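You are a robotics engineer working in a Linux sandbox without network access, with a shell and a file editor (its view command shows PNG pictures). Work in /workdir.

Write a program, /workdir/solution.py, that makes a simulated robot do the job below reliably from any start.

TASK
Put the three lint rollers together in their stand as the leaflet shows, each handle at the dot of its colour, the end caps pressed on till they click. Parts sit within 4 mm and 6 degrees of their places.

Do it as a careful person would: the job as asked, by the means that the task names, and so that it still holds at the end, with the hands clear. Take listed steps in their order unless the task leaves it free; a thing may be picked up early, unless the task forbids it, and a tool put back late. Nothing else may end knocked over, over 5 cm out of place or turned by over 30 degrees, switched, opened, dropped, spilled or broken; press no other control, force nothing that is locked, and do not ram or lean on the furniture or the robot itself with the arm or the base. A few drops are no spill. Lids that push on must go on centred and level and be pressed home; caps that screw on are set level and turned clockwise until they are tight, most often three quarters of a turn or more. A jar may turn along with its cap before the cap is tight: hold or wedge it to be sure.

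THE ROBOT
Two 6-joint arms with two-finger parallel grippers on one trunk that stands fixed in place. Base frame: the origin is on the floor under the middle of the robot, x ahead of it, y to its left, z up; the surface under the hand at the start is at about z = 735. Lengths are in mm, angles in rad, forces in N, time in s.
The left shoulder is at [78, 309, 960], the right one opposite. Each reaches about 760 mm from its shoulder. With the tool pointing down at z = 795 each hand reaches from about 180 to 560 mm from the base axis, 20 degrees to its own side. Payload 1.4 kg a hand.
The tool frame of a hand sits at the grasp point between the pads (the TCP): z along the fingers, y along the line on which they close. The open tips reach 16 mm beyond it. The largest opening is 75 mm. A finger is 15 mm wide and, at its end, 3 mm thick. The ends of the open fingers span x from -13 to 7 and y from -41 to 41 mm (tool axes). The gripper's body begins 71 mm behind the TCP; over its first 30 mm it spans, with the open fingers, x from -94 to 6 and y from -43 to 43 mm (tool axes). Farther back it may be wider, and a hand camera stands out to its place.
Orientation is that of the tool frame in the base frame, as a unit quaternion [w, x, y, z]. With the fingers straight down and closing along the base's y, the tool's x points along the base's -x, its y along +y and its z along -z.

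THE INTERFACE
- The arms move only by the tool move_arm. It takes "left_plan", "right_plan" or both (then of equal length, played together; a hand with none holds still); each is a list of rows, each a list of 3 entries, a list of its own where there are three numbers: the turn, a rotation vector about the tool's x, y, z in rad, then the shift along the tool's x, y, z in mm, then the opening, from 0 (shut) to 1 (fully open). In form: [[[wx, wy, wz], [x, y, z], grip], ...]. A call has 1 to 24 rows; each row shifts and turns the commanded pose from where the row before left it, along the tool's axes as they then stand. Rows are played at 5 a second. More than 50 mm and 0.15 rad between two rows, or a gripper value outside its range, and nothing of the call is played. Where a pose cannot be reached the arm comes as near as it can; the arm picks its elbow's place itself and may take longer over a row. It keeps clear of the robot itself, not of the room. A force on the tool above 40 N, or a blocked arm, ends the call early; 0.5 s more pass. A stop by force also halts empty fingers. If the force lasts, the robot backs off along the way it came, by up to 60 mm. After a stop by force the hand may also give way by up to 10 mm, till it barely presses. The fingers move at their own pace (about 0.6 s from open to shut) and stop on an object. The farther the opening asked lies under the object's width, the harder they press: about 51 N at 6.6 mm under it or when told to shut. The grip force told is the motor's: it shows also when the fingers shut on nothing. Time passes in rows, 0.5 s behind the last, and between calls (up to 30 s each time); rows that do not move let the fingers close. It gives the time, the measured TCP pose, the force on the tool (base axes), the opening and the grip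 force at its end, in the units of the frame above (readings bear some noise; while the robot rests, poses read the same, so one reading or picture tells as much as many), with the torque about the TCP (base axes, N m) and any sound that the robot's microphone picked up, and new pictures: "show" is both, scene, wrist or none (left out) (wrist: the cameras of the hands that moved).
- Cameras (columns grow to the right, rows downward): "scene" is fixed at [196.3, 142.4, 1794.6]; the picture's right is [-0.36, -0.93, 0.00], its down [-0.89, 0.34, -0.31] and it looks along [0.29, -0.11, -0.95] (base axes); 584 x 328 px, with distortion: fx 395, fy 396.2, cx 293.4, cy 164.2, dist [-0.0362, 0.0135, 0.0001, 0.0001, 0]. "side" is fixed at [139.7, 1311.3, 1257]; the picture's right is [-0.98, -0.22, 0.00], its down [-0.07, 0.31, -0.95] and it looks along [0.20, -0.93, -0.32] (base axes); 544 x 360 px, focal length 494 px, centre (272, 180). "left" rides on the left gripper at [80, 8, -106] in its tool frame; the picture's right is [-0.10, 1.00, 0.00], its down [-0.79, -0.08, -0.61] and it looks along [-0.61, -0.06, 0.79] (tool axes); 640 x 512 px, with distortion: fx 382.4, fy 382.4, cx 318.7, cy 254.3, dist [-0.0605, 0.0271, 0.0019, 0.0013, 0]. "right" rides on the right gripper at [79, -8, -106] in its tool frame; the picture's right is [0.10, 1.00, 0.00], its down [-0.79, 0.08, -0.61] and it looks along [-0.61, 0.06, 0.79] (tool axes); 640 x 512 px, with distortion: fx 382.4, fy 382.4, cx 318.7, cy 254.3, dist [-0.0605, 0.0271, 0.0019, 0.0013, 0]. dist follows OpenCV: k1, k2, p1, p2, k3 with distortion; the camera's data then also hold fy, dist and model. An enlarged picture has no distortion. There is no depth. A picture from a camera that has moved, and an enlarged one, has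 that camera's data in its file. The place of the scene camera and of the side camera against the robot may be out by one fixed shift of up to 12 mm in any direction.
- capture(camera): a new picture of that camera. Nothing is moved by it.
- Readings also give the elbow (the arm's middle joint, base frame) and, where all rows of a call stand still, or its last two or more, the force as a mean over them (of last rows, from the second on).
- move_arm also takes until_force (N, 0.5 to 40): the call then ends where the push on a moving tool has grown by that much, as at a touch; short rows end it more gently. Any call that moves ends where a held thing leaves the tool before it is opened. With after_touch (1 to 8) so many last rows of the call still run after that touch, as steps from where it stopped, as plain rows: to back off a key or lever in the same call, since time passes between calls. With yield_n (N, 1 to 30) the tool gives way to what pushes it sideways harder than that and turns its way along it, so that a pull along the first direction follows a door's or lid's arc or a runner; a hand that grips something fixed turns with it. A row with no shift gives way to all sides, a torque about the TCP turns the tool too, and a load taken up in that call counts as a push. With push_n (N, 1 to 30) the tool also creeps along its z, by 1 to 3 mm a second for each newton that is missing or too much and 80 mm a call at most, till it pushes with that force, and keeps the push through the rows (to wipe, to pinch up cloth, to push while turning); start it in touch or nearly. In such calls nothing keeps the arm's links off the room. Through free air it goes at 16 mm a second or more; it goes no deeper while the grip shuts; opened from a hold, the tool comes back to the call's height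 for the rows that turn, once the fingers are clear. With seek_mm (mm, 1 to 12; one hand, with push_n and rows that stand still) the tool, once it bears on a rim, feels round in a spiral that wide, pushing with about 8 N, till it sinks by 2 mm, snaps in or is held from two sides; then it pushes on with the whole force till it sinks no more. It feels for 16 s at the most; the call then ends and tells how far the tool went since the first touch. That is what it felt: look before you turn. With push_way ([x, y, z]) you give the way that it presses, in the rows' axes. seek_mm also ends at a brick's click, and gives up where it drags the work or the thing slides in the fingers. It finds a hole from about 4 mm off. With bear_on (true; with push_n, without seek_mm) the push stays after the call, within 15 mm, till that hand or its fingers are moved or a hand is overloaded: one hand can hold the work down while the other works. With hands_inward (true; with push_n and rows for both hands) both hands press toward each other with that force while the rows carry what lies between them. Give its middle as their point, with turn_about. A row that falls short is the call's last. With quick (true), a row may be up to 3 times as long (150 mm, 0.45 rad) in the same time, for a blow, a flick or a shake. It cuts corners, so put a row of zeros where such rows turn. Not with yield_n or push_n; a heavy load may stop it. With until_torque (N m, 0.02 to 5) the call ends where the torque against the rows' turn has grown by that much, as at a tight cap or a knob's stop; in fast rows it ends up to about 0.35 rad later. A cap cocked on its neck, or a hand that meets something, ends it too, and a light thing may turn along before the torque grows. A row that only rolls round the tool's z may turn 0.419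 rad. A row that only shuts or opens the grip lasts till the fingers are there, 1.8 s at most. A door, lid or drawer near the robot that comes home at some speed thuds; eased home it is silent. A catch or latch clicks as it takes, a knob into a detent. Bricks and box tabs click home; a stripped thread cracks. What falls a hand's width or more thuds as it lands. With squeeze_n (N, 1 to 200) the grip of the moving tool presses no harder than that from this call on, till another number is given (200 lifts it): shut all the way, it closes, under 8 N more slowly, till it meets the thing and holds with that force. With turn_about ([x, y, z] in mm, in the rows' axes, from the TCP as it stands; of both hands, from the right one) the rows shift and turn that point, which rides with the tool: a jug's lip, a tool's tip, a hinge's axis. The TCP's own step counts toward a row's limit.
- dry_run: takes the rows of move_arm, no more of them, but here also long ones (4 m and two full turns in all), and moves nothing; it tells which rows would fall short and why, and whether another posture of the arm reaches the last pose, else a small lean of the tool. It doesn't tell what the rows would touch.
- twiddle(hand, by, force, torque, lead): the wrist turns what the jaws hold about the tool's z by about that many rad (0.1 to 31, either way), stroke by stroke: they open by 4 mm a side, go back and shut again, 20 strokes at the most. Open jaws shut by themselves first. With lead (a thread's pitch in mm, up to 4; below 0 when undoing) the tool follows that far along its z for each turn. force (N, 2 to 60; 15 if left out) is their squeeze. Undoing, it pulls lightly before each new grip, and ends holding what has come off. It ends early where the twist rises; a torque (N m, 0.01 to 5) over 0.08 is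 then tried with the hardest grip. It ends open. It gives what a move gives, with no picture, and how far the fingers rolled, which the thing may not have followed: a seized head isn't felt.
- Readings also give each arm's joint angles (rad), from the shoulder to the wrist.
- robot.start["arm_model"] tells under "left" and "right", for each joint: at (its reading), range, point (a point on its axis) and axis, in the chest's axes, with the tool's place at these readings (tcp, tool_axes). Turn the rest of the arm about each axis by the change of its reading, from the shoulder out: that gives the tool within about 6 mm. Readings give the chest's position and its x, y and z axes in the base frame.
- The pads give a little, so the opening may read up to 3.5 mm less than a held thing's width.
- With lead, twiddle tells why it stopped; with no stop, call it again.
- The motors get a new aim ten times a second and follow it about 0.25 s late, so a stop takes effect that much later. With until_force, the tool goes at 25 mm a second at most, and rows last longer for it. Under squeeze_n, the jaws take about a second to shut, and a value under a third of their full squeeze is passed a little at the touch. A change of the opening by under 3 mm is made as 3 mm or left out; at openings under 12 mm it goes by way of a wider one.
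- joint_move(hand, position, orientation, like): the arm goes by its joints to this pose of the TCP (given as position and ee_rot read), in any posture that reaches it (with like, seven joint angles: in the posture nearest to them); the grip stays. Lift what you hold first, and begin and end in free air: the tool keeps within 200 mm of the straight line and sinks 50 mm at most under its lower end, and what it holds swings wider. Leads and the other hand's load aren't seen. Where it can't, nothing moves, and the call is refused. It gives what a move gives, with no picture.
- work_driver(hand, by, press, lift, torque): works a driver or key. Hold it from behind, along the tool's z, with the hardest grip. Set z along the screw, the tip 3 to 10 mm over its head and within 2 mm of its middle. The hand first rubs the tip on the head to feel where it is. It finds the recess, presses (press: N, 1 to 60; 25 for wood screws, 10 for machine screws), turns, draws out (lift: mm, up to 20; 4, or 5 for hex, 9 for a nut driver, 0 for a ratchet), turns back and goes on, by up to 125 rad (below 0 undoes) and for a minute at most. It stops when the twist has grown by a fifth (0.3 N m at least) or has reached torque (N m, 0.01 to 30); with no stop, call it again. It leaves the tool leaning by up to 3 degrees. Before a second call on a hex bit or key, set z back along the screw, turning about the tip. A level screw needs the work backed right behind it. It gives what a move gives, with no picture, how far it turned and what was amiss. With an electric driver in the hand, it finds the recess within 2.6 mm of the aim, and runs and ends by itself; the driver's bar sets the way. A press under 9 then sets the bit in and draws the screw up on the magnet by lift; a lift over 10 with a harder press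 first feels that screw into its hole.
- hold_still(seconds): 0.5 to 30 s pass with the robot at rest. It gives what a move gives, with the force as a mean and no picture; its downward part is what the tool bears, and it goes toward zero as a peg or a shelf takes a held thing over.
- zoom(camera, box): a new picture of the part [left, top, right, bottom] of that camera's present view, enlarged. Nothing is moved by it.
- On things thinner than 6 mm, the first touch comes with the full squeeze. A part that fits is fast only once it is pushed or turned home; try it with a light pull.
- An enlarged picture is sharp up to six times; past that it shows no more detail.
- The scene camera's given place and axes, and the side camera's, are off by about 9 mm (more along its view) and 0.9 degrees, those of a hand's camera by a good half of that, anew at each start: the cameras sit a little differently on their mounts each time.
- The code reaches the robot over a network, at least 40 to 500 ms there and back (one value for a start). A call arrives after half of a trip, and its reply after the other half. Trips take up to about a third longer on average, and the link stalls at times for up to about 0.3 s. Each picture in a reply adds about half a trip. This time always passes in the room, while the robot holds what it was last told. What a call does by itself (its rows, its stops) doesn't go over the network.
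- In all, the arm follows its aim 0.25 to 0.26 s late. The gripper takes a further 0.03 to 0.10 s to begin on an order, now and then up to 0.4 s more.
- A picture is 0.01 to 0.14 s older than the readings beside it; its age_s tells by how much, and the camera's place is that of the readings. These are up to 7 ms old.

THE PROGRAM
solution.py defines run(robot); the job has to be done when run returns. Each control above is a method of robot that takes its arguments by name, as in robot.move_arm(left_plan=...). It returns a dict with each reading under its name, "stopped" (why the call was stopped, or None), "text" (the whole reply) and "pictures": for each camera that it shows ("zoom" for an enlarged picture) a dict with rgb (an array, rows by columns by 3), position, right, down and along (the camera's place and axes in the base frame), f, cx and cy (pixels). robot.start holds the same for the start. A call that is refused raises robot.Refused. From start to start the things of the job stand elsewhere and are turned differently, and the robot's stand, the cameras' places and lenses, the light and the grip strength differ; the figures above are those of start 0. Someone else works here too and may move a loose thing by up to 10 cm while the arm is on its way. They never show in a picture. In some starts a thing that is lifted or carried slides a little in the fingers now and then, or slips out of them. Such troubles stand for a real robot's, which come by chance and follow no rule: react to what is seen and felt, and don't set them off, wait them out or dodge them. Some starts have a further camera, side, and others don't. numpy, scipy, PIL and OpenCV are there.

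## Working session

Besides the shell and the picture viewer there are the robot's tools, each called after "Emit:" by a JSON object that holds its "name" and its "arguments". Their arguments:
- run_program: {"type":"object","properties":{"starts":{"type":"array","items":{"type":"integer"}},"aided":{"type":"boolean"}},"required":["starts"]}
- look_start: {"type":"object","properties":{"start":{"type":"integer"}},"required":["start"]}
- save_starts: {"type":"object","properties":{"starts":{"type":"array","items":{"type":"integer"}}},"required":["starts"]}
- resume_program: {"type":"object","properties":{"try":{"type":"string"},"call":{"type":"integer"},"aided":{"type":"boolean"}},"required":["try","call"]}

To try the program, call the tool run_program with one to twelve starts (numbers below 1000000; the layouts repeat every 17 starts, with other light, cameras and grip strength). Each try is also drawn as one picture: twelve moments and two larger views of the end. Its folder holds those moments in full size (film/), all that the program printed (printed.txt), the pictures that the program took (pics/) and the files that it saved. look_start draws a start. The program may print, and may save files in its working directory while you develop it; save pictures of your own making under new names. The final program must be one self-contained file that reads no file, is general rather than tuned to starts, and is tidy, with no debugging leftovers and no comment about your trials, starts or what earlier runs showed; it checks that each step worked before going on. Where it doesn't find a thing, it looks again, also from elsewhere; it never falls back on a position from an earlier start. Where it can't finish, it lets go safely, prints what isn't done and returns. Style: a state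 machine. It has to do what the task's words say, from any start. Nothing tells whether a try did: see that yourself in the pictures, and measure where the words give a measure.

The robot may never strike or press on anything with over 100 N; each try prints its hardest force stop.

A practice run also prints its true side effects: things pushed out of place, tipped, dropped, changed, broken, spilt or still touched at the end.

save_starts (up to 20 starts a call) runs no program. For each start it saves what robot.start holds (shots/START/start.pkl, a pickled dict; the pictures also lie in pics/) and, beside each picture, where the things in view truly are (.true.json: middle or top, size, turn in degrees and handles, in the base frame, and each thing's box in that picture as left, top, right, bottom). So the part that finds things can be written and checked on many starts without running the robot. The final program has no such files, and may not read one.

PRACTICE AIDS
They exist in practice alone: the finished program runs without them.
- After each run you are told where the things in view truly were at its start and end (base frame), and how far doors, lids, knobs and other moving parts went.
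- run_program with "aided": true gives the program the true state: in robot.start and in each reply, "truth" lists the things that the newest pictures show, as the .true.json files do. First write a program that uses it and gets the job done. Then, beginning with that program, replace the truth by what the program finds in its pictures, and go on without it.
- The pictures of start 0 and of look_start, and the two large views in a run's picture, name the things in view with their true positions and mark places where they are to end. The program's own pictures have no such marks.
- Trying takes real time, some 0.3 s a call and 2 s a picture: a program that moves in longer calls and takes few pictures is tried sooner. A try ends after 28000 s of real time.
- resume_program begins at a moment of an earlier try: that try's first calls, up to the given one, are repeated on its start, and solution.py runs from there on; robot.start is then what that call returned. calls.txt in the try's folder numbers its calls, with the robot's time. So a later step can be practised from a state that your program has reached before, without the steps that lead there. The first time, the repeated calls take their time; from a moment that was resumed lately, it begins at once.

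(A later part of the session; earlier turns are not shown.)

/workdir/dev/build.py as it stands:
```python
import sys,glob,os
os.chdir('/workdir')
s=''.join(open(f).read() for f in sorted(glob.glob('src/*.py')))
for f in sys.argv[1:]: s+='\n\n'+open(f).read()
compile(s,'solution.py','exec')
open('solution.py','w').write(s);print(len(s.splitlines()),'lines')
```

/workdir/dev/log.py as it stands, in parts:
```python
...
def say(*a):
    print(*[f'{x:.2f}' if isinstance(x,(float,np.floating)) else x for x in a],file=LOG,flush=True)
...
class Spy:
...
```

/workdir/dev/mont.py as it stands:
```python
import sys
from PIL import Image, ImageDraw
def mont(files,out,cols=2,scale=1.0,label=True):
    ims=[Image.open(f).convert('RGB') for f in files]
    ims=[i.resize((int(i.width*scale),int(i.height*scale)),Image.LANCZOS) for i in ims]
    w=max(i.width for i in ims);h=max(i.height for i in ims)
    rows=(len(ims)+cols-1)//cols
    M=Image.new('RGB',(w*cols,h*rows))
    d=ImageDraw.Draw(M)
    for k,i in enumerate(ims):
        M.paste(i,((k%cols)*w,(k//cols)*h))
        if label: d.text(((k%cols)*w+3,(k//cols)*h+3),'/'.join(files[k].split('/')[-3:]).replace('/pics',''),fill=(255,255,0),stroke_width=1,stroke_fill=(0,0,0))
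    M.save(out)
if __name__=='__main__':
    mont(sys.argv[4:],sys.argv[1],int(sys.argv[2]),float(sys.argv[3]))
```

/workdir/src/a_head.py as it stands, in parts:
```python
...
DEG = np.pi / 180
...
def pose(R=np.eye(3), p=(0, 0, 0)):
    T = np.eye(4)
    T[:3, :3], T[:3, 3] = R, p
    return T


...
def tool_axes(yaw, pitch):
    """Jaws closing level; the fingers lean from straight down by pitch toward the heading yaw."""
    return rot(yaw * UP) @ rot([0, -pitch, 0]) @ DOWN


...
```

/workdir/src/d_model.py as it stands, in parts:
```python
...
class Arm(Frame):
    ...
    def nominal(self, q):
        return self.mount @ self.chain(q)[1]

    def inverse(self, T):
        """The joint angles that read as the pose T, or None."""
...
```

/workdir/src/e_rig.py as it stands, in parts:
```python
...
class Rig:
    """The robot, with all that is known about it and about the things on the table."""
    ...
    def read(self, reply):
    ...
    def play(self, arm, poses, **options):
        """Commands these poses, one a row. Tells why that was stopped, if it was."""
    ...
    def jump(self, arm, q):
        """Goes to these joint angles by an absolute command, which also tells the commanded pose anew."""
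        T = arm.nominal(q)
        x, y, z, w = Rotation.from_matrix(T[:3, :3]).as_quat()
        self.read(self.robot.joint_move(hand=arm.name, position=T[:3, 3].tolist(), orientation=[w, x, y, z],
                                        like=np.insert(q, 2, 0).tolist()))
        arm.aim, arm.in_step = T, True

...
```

```bash
cd /workdir; grep -v vantage runs/008_start0/dev.txt | cut -c1-150 | sed 's/ sd .*//; s/  */ /g' | head -90; python3 dev/mont.py tmp/m.png 5 0.7 runs/008_start0/s0*.jpg
```

```text
None
 v5 fingers True [74 1.00 u1.00 s6] [ 10.8 -0.6 -10.7 1. -0. -0.1]
 v5 stand0 True [248 0.97 u0.62 s2] [ 14.8 7.7 -13. 2.1 -2.9 -1.3]
None
 v7 fingers True [73 0.99 u0.94 s0] [-0. 0.1 0. 0.1 0. 0.1]
 v7 stand0 True [256 1.00 u0.96 s2] [-1.8 -1.7 -0.2 0.2 -0.1 0. ]
errors [-0.49 -1.05 1.56 -3.79 -1.3 0.86] mount [ 68.97 7. -95. ]
===== red roller handle 150 1
None
 v9 handle0 True [157 0.96 u0.76 s1] [-0.4 -0.1 0.5 0.2 0.7 0.2]
 v9 handle1 True [144 0.88 u0.72 s1] [ 0.9 0.5 -0.6 0.1 -0.3 -0. ]
 v9 handle2 True [126 0.97 u0.91 s1] [ 0.4 0.1 -0.9 0.1 -0.3 0. ]
pitch 20
 v11 handle0 True [53 0.90 u0.42 s4] [-2.6 -1.5 -2.1 0.5 -0.4 -0. ]
 settle [-1.81 0.46 2.48] [ 0.06 0.32 -0.05] dq [-0.09 -0.34 0.01 0.65 -0.03 -0.06] way [-1 1 1 -1 -1 -1]
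 settle [ 1.35 -0.43 -0.15] [-0.11 -0.46 -0.1 ] dq [ 0.07 -0.18 0.47 -0.77 0.05 0.2 ] way [-1 1 1 -1 -1 -1]
 settle [-0.42 -0.12 -1.83] [-0.02 -0.01 0.08] dq [ 0.01 0.02 0.4 -0.43 0.02 -0.06] way [-1 1 1 -1 -1 -1]
 v15 handle0 True [70 0.82 u0.22 s7] [78 0.82 u0.35 s3] [ 1.5 -0.4 1.3 0.3 0.1 -0.1]
 settle [-2.47 -1.88 6.64] [-0.02 0.51 -0.02] dq [ 0.19 -0.92 0.14 1.25 0.18 0.17] way [-1 1 1 -1 -1 -1]
 settle [-0.49 -1.36 6.6 ] [0.05 0.35 0.29] dq [ 0.17 -0.45 -0.73 1.52 0.08 -0.16] way [-1 1 1 -1 -1 -1]
 settle [-0.44 -1.68 6.27] [0.29 0.27 0.05] dq [ 0.1 -0.45 -0.64 1.4 -0.2 0.03] way [-1 1 1 -1 -1 -1]
#18 t25.0 at grasp tcp [576.27 406.71 760.59] open 30.10 grip 0.10 F [-2.3 -2.3 8.5]
#19 t28.0 shut tcp [577.61 413.43 760.63] open 7.60 grip 3.80 F [-1.4 0.1 7.7]
 v20 handle0 False [46 0.81 u0.10 s39] [51 0.86 u0.00 s3] [ 5.1 3.7 0.3 2.7 -0.4 -0. ]
 v24 held True [71 0.99 u0.58 s3] [ 6.2 -6.1 3.7 -0.2 -0.9 -0.6]
#24 t31.1 arc 20 tcp [564.94 416.92 804.44] open 7.60 grip 3.70 F [ 3.1 0.2 -0.2]
 in hand [133.52 1.51 -52.81] axis [-0.86 -0.02 0.5 ] alpha 120.21 world axis [ 0.98 -0. -0.19]
 v27 held True [81 0.99 u0.60 s8] [ 0.8 -20.1 3.5 -5.7 -0.4 -0.2]
#27 t34.9 arc 45 tcp [536.01 418.08 861.91] open 7.60 grip 3.90 F [ 2.6 1. -0.6]
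 in hand [130.86 2. -57.42] axis [-0.82 -0.02 0.57] alpha 124.49 world axis [ 0.99 -0.01 -0.14]
 v30 held True [75 0.99 u0.73 s17] [ 0.5 -26.5 5.5 -11.3 -0.1 0.4]
#30 t38.7 arc 70 tcp [480.63 416.53 897.61] open 7.60 grip 3.40 F [ 1.2 1.6 -0.3]
 in hand [131.86 1.91 -56.36] axis [-0.84 -0.02 0.55] alpha 123.16 world axis [ 1. -0.01 0.06]
 v33 held False [68 0.87 u0.01 s15] [ 0.3 -25.9 6. -9.8 -0.1 0.2]
#33 t42.5 arc 90 tcp [428.86 416.78 928.61] open 7.60 grip 3.90 F [1.8 0.3 0.5]
 in hand [131.69 1.71 -55.27] axis [-0.83 -0.02 0.55] alpha 123.38 world axis [ 0.98 -0.01 0.2 ]
===== yellow roller handle 115 1
None
 v41 handle1 True [164 0.93 u0.55 s3] [ 1. 1.1 -0.5 -0.1 -0.1 0.2]
 v41 handle2 True [114 0.96 u0.67 s1] [ 0.1 -0.3 0.3 -0.1 -0. 0. ]
pitch 15
 v43 handle1 True [105 0.86 u0.55 s19] [106 0.87 u0.53 s13] [ 0.2 4.7 4.3 -0.8 0.3 0.4]
 settle [-3.4 4.46 -9.17] [-0.14 0.04 -0.27] dq [-0.57 0.34 1.48 -1.79 0. -0.29] way [-1 1 1 -1 -1 -1]
 settle [-0.71 -0.21 -9.59] [ 0.05 0.19 -0.23] dq [-0.03 0.95 0.39 -1.13 -0.01 0.19] way [-1 1 1 -1 -1 -1]
 settle [2.18 0.24 0.64] [-0.03 -0.52 -0.05] dq [ 0.01 -0.05 -0.01 -0.46 -0.1 0.1 ] way [-1 1 1 -1 -1 -1]
 v47 handle1 True [79 0.65 u0.36 s7] [80 0.67 u0.40 s3] [ 1.4 1.8 -0.7 -0.2 0.1 0.2]
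 settle [-3.11 -2.2 -1.69] [0.44 0.85 0.09] dq [ 0.06 0.23 -0.13 0.83 -0.19 -0.09] way [-1 1 1 -1 -1 -1]
 settle [ 3.34 -0.01 0.58] [ 0.08 -0.51 -0.08] dq [ 0.05 0.35 -0.77 -0.04 -0.2 0.15] way [-1 1 1 -1 -1 -1]
 settle [ 0.2 -0.49 0.61] [ 0.04 -0.18 0.14] dq [ 0.04 -0.28 0.42 -0.31 -0.08 -0.09] way [-1 1 1 -1 -1 -1]
#50 t71.7 at grasp tcp [539.44 470.33 755.45] open 29.70 grip 0.10 F [0.1 0. 1. ]
#51 t74.8 shut tcp [538.7 471.09 754.71] open 7.80 grip 1.90 F [1. 0.3 2.3]
 v52 handle1 True [70 0.82 u0.58 s5] [75 0.89 u0.74 s1] [-0.2 1.6 0.1 -0.1 -0. -0.9]
 v56 held True [72 0.91 u0.60 s2] [ 0.8 6.7 -0.5 4.2 -0.5 0. ]
#56 t77.6 arc 20 tcp [531.2 472.29 787.73] open 7.80 grip 1.90 F [ 2.7 1.3 -1.3]
 in hand [115.28 0.85 12.97] axis [-1. -0.01 -0.01] alpha 89.16 world axis [0.96 0.06 0.27]
 v59 held False [69 0.92 u0.13 s1] [-0.9 5.5 -0.8 2.3 0.6 0.7]
#59 t81.3 arc 45 tcp [503.07 471.09 832.12] open 7.80 grip 1.80 F [ 2.1 0.2 -0.2]
 in hand [101.84 -0.08 65.88] axis [-0.88 0. -0.48] alpha 61.43 world axis [0.65 0.05 0.76]
 v62 held True [69 0.90 u0.83 s9] [ -0.3 -19.9 0.4 -7.9 0.2 2.6]
#62 t85.0 arc 70 tcp [461.13 468.28 859.68] open 7.80 grip 1.00 F [2.5 1.1 0.4]
 in hand [91.9 -0.08 83.19] axis [-0.8 0. -0.59] alpha 53.51 world axis [0.39 0.02 0.92]
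 v65 held False [72 0.90 u0.15 s31] [ 1.8 35.1 4. 16.6 -0.8 -0.4]
#65 t88.4 arc 90 tcp [421.52 464.1 888.43] open 7.80 grip 2.10 F [ 2.1 -0.1 0. ]
 in hand [88.43 -0.34 87.51] axis [-0.77 0. -0.64] alpha 50.15 world axis [0.2 0.01 0.98]
===== blue roller handle 150 4
None
 v73 handle2 True [154 0.99 u0.98 s8] [-2.3 -1.5 -2.8 0.6 -0.1 -0.1]
pitch 10
 v75 handle2 True [72 1.00 u1.00 s3] [ 0.3 1.4 2.2 -0.4 0. -0.1]
 settle [-0.77 -0.49 -1.28] [-0.13 0.19 -0.1 ] dq [0.07 0.13 0.03 0.04 0.12 0.17] way [-1 1 1 -1 -1 -1]
 settle [0.86 2.31 1.61] [-0.14 -0.01 -0.13] dq [-0.21 0.24 -0.85 0.61 0.1 -0.08] way [-1 1 1 -1 -1 -1]
 settle [ 0.99 1.07 -1.38] [-0.08 -0.34 0. ] dq [-0.07 -0.01 0.34 -0.66 0.1 -0.08] way [-1 1 1 -1 -1 -1]
 v79 handle2 True [67 0.97 u0.89 s7] [ 0.8 0.5 1.1 -0.4 0. 0. ]
 settle [ 1.14 -0.02 3.02] [ 0.17 -0.46 -0.07] dq [-0.03 -0.59 0.46 -0.35 -0.13 0.03] way [-1 1 1 -1 -1 -1]
 settle [-2.32 -0.09 -3.32] [0.05 0.55 0.09] dq [-0.04 0.32 0.14 0.08 -0.1 -0.11] way [-1 1 1 -1 -1 -1]
 settle [-0.55 0.17 0.04] [0.05 0.15 0.08] dq [-0.04 0.03 -0.07 0.18 -0.07 -0.11] way [-1 1 1 -1 -1 -1]
#82 t117.3 at grasp tcp [550.45 339.65 754.81] open 29.70 grip 0.10 F [-2.5 -0.7 0.5]
#83 t120.5 shut tcp [550.26 340.61 751.6 ] open 6.90 grip 36.60 F [1.2 0.1 1.4]
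 v84 handle2 True [48 1.00 u1.00 s11] [ 1.4 -0.6 -0. 0. -0.1 0. ]
 v88 held True [48 1.00 u1.00 s16] [ 1.2 -19.4 -18.6 -3.1 -0.6 -0. ]
#88 t123.4 arc 20 tcp [543.13 338.57 800.03] open 6.90 grip 37.00 F [ 2.6 0.2 -2.1]
 in hand [164.08 1.02 -30.16] axis [-0.96 -0.01 0.29] alpha 106.69 world axis [ 0.98 0.16 -0.12]
 v91 held True [48 0.98 u0.53 s16] [ 0.5 -27.3 -1.7 -9.7 -0.1 -0.2]
#91 t127.1 arc 45 tcp [510.29 333.08 858.27] open 6.90 grip 36.90 F [ 2.4 1. -0.6]
 in hand [168.43 1.52 -34.39] axis [-0.96 -0.01 0.29] alpha 106.94 world axis [ 0.99 0.15 -0.02]
 v94 held False [48 0.96 u0.13 s17] [ 0.3 -29.1 2.1 -9.6 -0.1 -0.3]
#94 t130.8 arc 70 tcp [454.6 322.49 895.18] open 6.90 grip 35.80 F [2.5 0.4 0. ]
 in hand [169.47 1.62 -36.03] axis [-0.95 -0.01 0.3 ] alpha 107.30 world axis [0.98 0.16 0.15]
 v97 held True [46 0.98 u0.48 s4] [-1.4 14.8 -0.6 3.1 0.6 0.2]
#97 t134.4 arc 90 tcp [402.95 313.04 923.83] open 6.90 grip 35.80 F [1.7 0.8 0.1]
```

View /workdir/tmp/m.png

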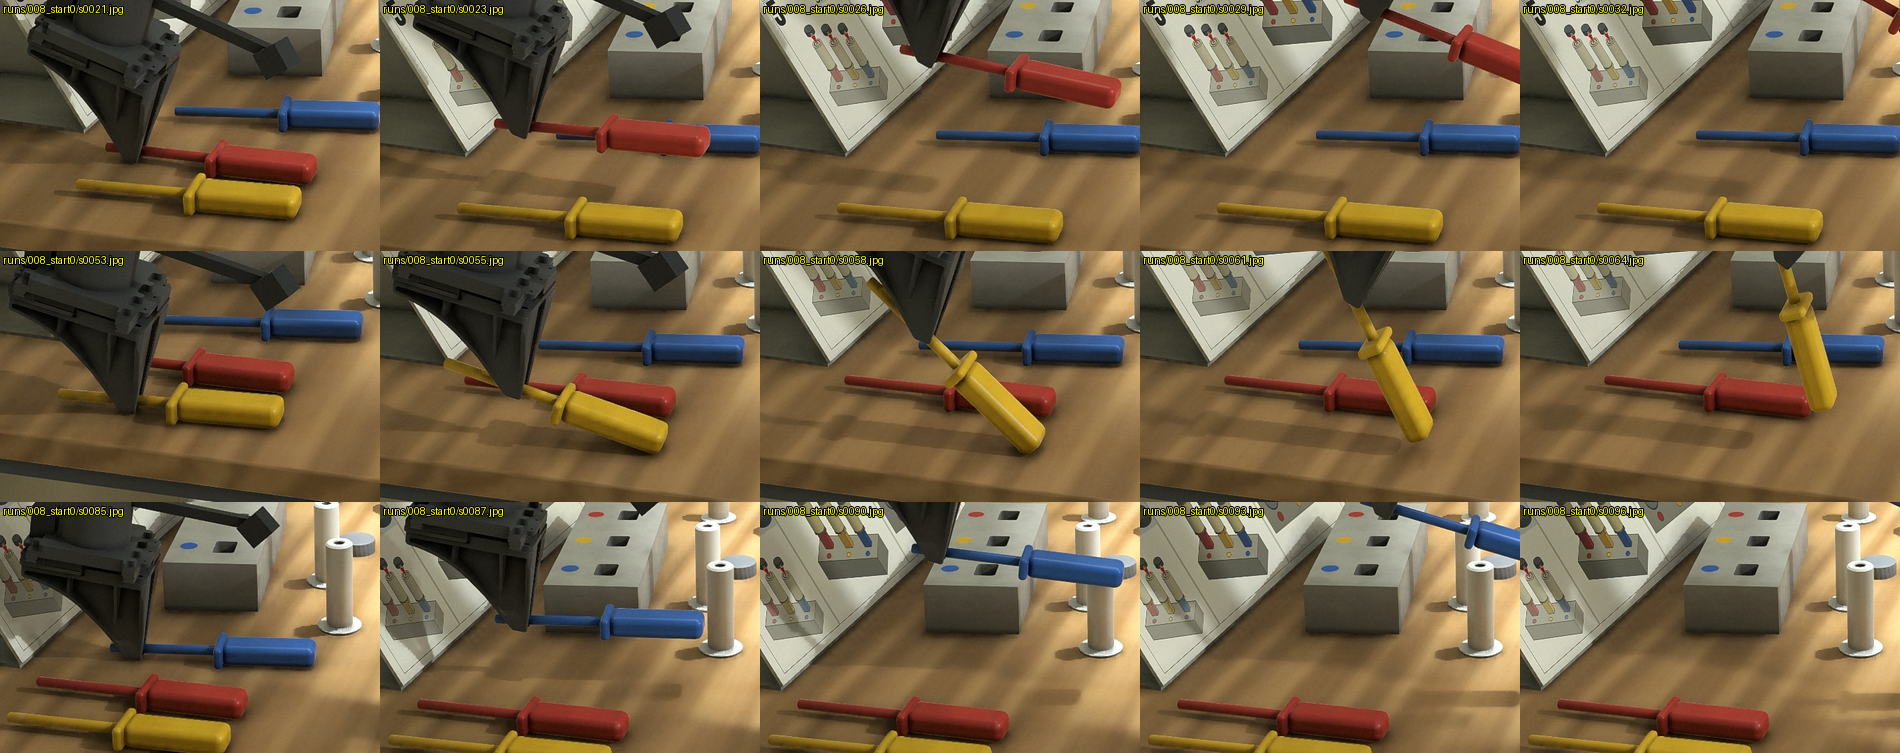

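```bash
cd /workdir; cat > dev/x4.py <<'E'
def main(robot):
    r=Rig(Spy(robot));a=r.arms[0];rng=np.random.default_rng(1);D={}
    q0=a.inverse(pose(tool_axes(.3,35*DEG),(470,430,930)));r.jump(a,q0)
    way=np.array([1,1,1,-1,1,1.]);db=np.array([.3,.5,.7,.25,.3,.3])*DEG
    def cmd(qs,rest=1):
        r.play(a,[a.nominal(q) for q in qs]+[a.nominal(qs[-1])]*rest);return a.q.copy()
    def ramp(q,run,n): return [q-run*way*.5,q-run*way,q-run*way,q-run*way]+[q-run*way*(1-k/n) for k in range(1,n+1)]
    S={'.5x2':lambda q:ramp(q,2*db+.5*DEG,2),'.5x6':lambda q:ramp(q,2*db+.5*DEG,6),'1.5x1':lambda q:ramp(q,2*db+1.5*DEG,1),'1.5x3':lambda q:ramp(q,2*db+1.5*DEG,3),'1.5x10':lambda q:ramp(q,2*db+1.5*DEG,10),
       'dither':lambda q:[q+way*db*k*(-1)**i for i,k in enumerate(np.linspace(2.4,0,20))],
       'dither2':lambda q:[q+way*db*k*(-1)**i for i,k in enumerate(np.linspace(2,0,11)) for _ in(0,1)]}
    for name,f in S.items():
        L=[]
        for i in range(7):
            q=q0+rng.uniform(-.5,.5,6)*DEG;L.append((cmd(f(q))-q)/DEG)
        L=np.array(L);say(name,'mean',L.mean(0),'sd',L.std(0))
    cmd(ramp(q0,2*db+1.5*DEG,3))
    for k in list(range(1,11))+list(range(9,-12,-1)):
        q=q0+way*k*.15*DEG;say(k,(cmd([q],0)-q0)*way/DEG,a.force)
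    for k in range(3): r.read(r.robot.hold_still(seconds=2));say('wait',(a.q-q0)*way/DEG)
E
python3 dev/build.py dev/log.py dev/x2.py dev/x4.py
```

```text
957 lines
```

Emit:
{"name": "run_program", "arguments": {"starts": [0], "aided": true}}

```text
start 0: the program ran to its end; ended at 192 s after 85 calls; force stops 0; side effects: none; picture: runs/009_start0/film.png
truly, at the start (base frame, mm): roller stand middle [540.0, 132.0, 758.0], turned 100.0 degrees; red roller handle middle [515.0, 408.0, 744.0], turned -90.0 degrees; roller spool middle [437.0, 156.0, 774.0], turned 160.0 degrees; sticky refill middle [397.0, -49.0, 772.0], turned -113.0 degrees; yellow roller handle middle [511.0, 469.0, 744.0], turned -86.0 degrees; roller spool middle [403.0, 247.0, 774.0], turned 26.0 degrees; sticky refill middle [356.0, -175.0, 772.0], turned -139.0 degrees; blue roller handle middle [489.0, 329.0, 744.0], turned -80.0 degrees; roller spool middle [485.0, -71.0, 774.0], turned 125.0 degrees; sticky refill middle [651.0, -181.0, 772.0], turned 52.0 degrees; roller end cap middle [428.0, 74.0, 741.0], turned -88.0 degrees; roller end cap middle [356.0, 47.0, 741.0], turned 1.0 degrees; roller end cap middle [562.0, -148.0, 741.0], turned 170.0 degrees; pot lid middle [425.0, -250.0, 740.0], turned -90.0 degrees; bottle cap middle [425.0, -320.0, 747.0], turned -90.0 degrees; pot lid middle [500.0, -250.0, 740.0], turned -90.0 degrees
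truly, at the end (base frame, mm): roller stand middle [540.0, 132.0, 758.0], turned 100.0 degrees; red roller handle middle [515.0, 408.0, 744.0], turned -90.0 degrees; roller spool middle [437.0, 156.0, 774.0], turned 160.0 degrees; sticky refill middle [397.0, -49.0, 772.0], turned -113.0 degrees; yellow roller handle middle [511.0, 469.0, 744.0], turned -86.0 degrees; roller spool middle [403.0, 247.0, 774.0], turned 26.0 degrees; sticky refill middle [356.0, -175.0, 772.0], turned -139.0 degrees; blue roller handle middle [489.0, 329.0, 744.0], turned -80.0 degrees; roller spool middle [485.0, -71.0, 774.0], turned 125.0 degrees; sticky refill middle [651.0, -181.0, 772.0], turned 52.0 degrees; roller end cap middle [428.0, 74.0, 741.0], turned -88.0 degrees; roller end cap middle [356.0, 47.0, 741.0], turned 1.0 degrees; roller end cap middle [562.0, -148.0, 741.0], turned 170.0 degrees; pot lid middle [425.0, -250.0, 740.0], turned -90.0 degrees; bottle cap middle [425.0, -320.0, 747.0], turned -90.0 degrees; pot lid middle [500.0, -250.0, 740.0], turned -90.0 degrees
```

```bash
cd /workdir; cat runs/009_start0/dev.txt | sed 's/  */ /g'
```

```text
.5x2 mean [-0.3 -0.47 -0.22 0.14 -0.37 -0.45] sd [0.11 0.19 0.27 0.22 0.14 0.12]
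.5x6 mean [-0.32 -0.65 -0.22 0.16 -0.56 -0.37] sd [0.09 0.09 0.22 0.11 0.1 0.14]
1.5x1 mean [-0.21 -0.93 -0.09 -0.07 -0.43 -0.33] sd [0.13 0.19 0.3 0.3 0.12 0.15]
1.5x3 mean [-0.22 -0.93 0.08 -0.03 -0.55 -0.35] sd [0.09 0.23 0.26 0.21 0.1 0.13]
1.5x10 mean [-0.21 -0.77 -0.26 0.22 -0.49 -0.38] sd [0.06 0.13 0.13 0.14 0.09 0.07]
dither mean [ 0.15 0.09 0.19 -0.09 0.15 0.11] sd [0.11 0.18 0.17 0.12 0.13 0.2 ]
dither2 mean [ 0.15 0.1 0.34 -0.13 0.13 0.09] sd [0.09 0.15 0.14 0.15 0.05 0.17]
1 [ 0.04 -0.61 -0.16 -0.13 -0.23 -0.19] [-0.5 0.1 0.6]
2 [ 0.09 -0.62 0.12 0.16 -0.13 -0.13] [0.5 0. 0.5]
3 [ 0.28 0.19 0.05 0.13 -0.02 -0.01] [-0.8 -0.4 0.6]
4 [0.48 0.13 0.34 0.37 0.16 0.21] [0.2 0.2 0.6]
5 [0.53 0.21 0.45 0.53 0.07 0.21] [1.2 0.9 0.4]
6 [0.74 0.2 1.12 0.95 0.46 0.38] [-1.1 -0.3 0.6]
7 [0.87 0.21 1.13 0.94 0.57 0.5 ] [-1. -0.1 -0.1]
8 [1.05 0.28 1.13 1.06 0.68 0.67] [-0.1 0.6 1. ]
9 [1.06 1. 1.08 1.05 0.67 0.79] [-1.2 0. 1.4]
10 [1.26 0.99 1.12 1.05 0.8 0.9 ] [0.8 0.5 0.5]
9 [1.26 0.99 1.08 1.04 0.8 0.9 ] [0.9 0.5 1. ]
8 [1.18 0.97 1.04 0.95 0.79 0.9 ] [-1.4 -0.2 0.1]
7 [1.07 0.9 1.09 1.04 0.67 0.9 ] [-0.6 0.7 -0.9]
6 [0.99 0.92 1.1 1.05 0.68 0.9 ] [-0.4 -0.6 0.1]
5 [1.06 0.91 1.08 0.94 0.79 0.79] [ 0.3 -0.4 -0.2]
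4 [0.95 0.89 1.06 0.94 0.58 0.9 ] [2.3 0.7 0.7]
3 [0.9 0.89 1.07 0.94 0.67 0.79] [ 1.2 0.6 -0.9]
2 [0.78 0.91 0.75 0.82 0.67 0.79] [-0.4 -0.9 -0.5]
1 [0.67 0.88 0.33 0.42 0.67 0.79] [-0.3 -1.7 -1.1]
0 [0.61 0.89 0.31 0.44 0.67 0.5 ] [-0.2 0. -0.9]
-1 [0.44 0.7 0.35 0.42 0.58 0.5 ] [2. 0.2 0. ]
-2 [0.18 0.51 0.34 0.43 0.4 0.21] [-0.2 0.6 -0.4]
-3 [0.03 0.51 0.35 0.42 0.3 0.09] [ 0.6 -0.4 -1.5]
-4 [-0.12 0.28 0.14 0.05 0.15 -0.13] [ 0.6 -0.8 -0.7]
-5 [-0.43 0.23 -0.04 -0.16 0.05 -0.3 ] [-0.2 -0.3 -1. ]
-6 [-0.7 0.02 -0.47 -0.43 -0.42 -0.41] [ 0.3 -0.5 -0.2]
-7 [-0.74 -0.13 -0.47 -0.43 -0.41 -0.42] [ 0.6 -0.2 0.1]
-8 [-0.95 -0.29 -0.61 -0.75 -0.64 -0.59] [ 0.4 0. -1.3]
-9 [-1.03 -0.46 -0.82 -0.85 -0.8 -0.71] [-1.6 -1.6 -0.5]
-10 [-1.03 -0.53 -0.93 -0.95 -0.8 -0.71] [ 0.3 -0.3 -1.9]
-11 [-1.34 -0.58 -1.27 -1.24 -1.16 -0.93] [ 1.2 -0.2 0.1]
wait [-1.35 -0.58 -1.31 -1.25 -1.16 -0.99]
wait [-1.36 -0.59 -1.33 -1.24 -1.16 -0.99]
wait [-1.37 -0.61 -1.35 -1.23 -1.15 -0.99]
```

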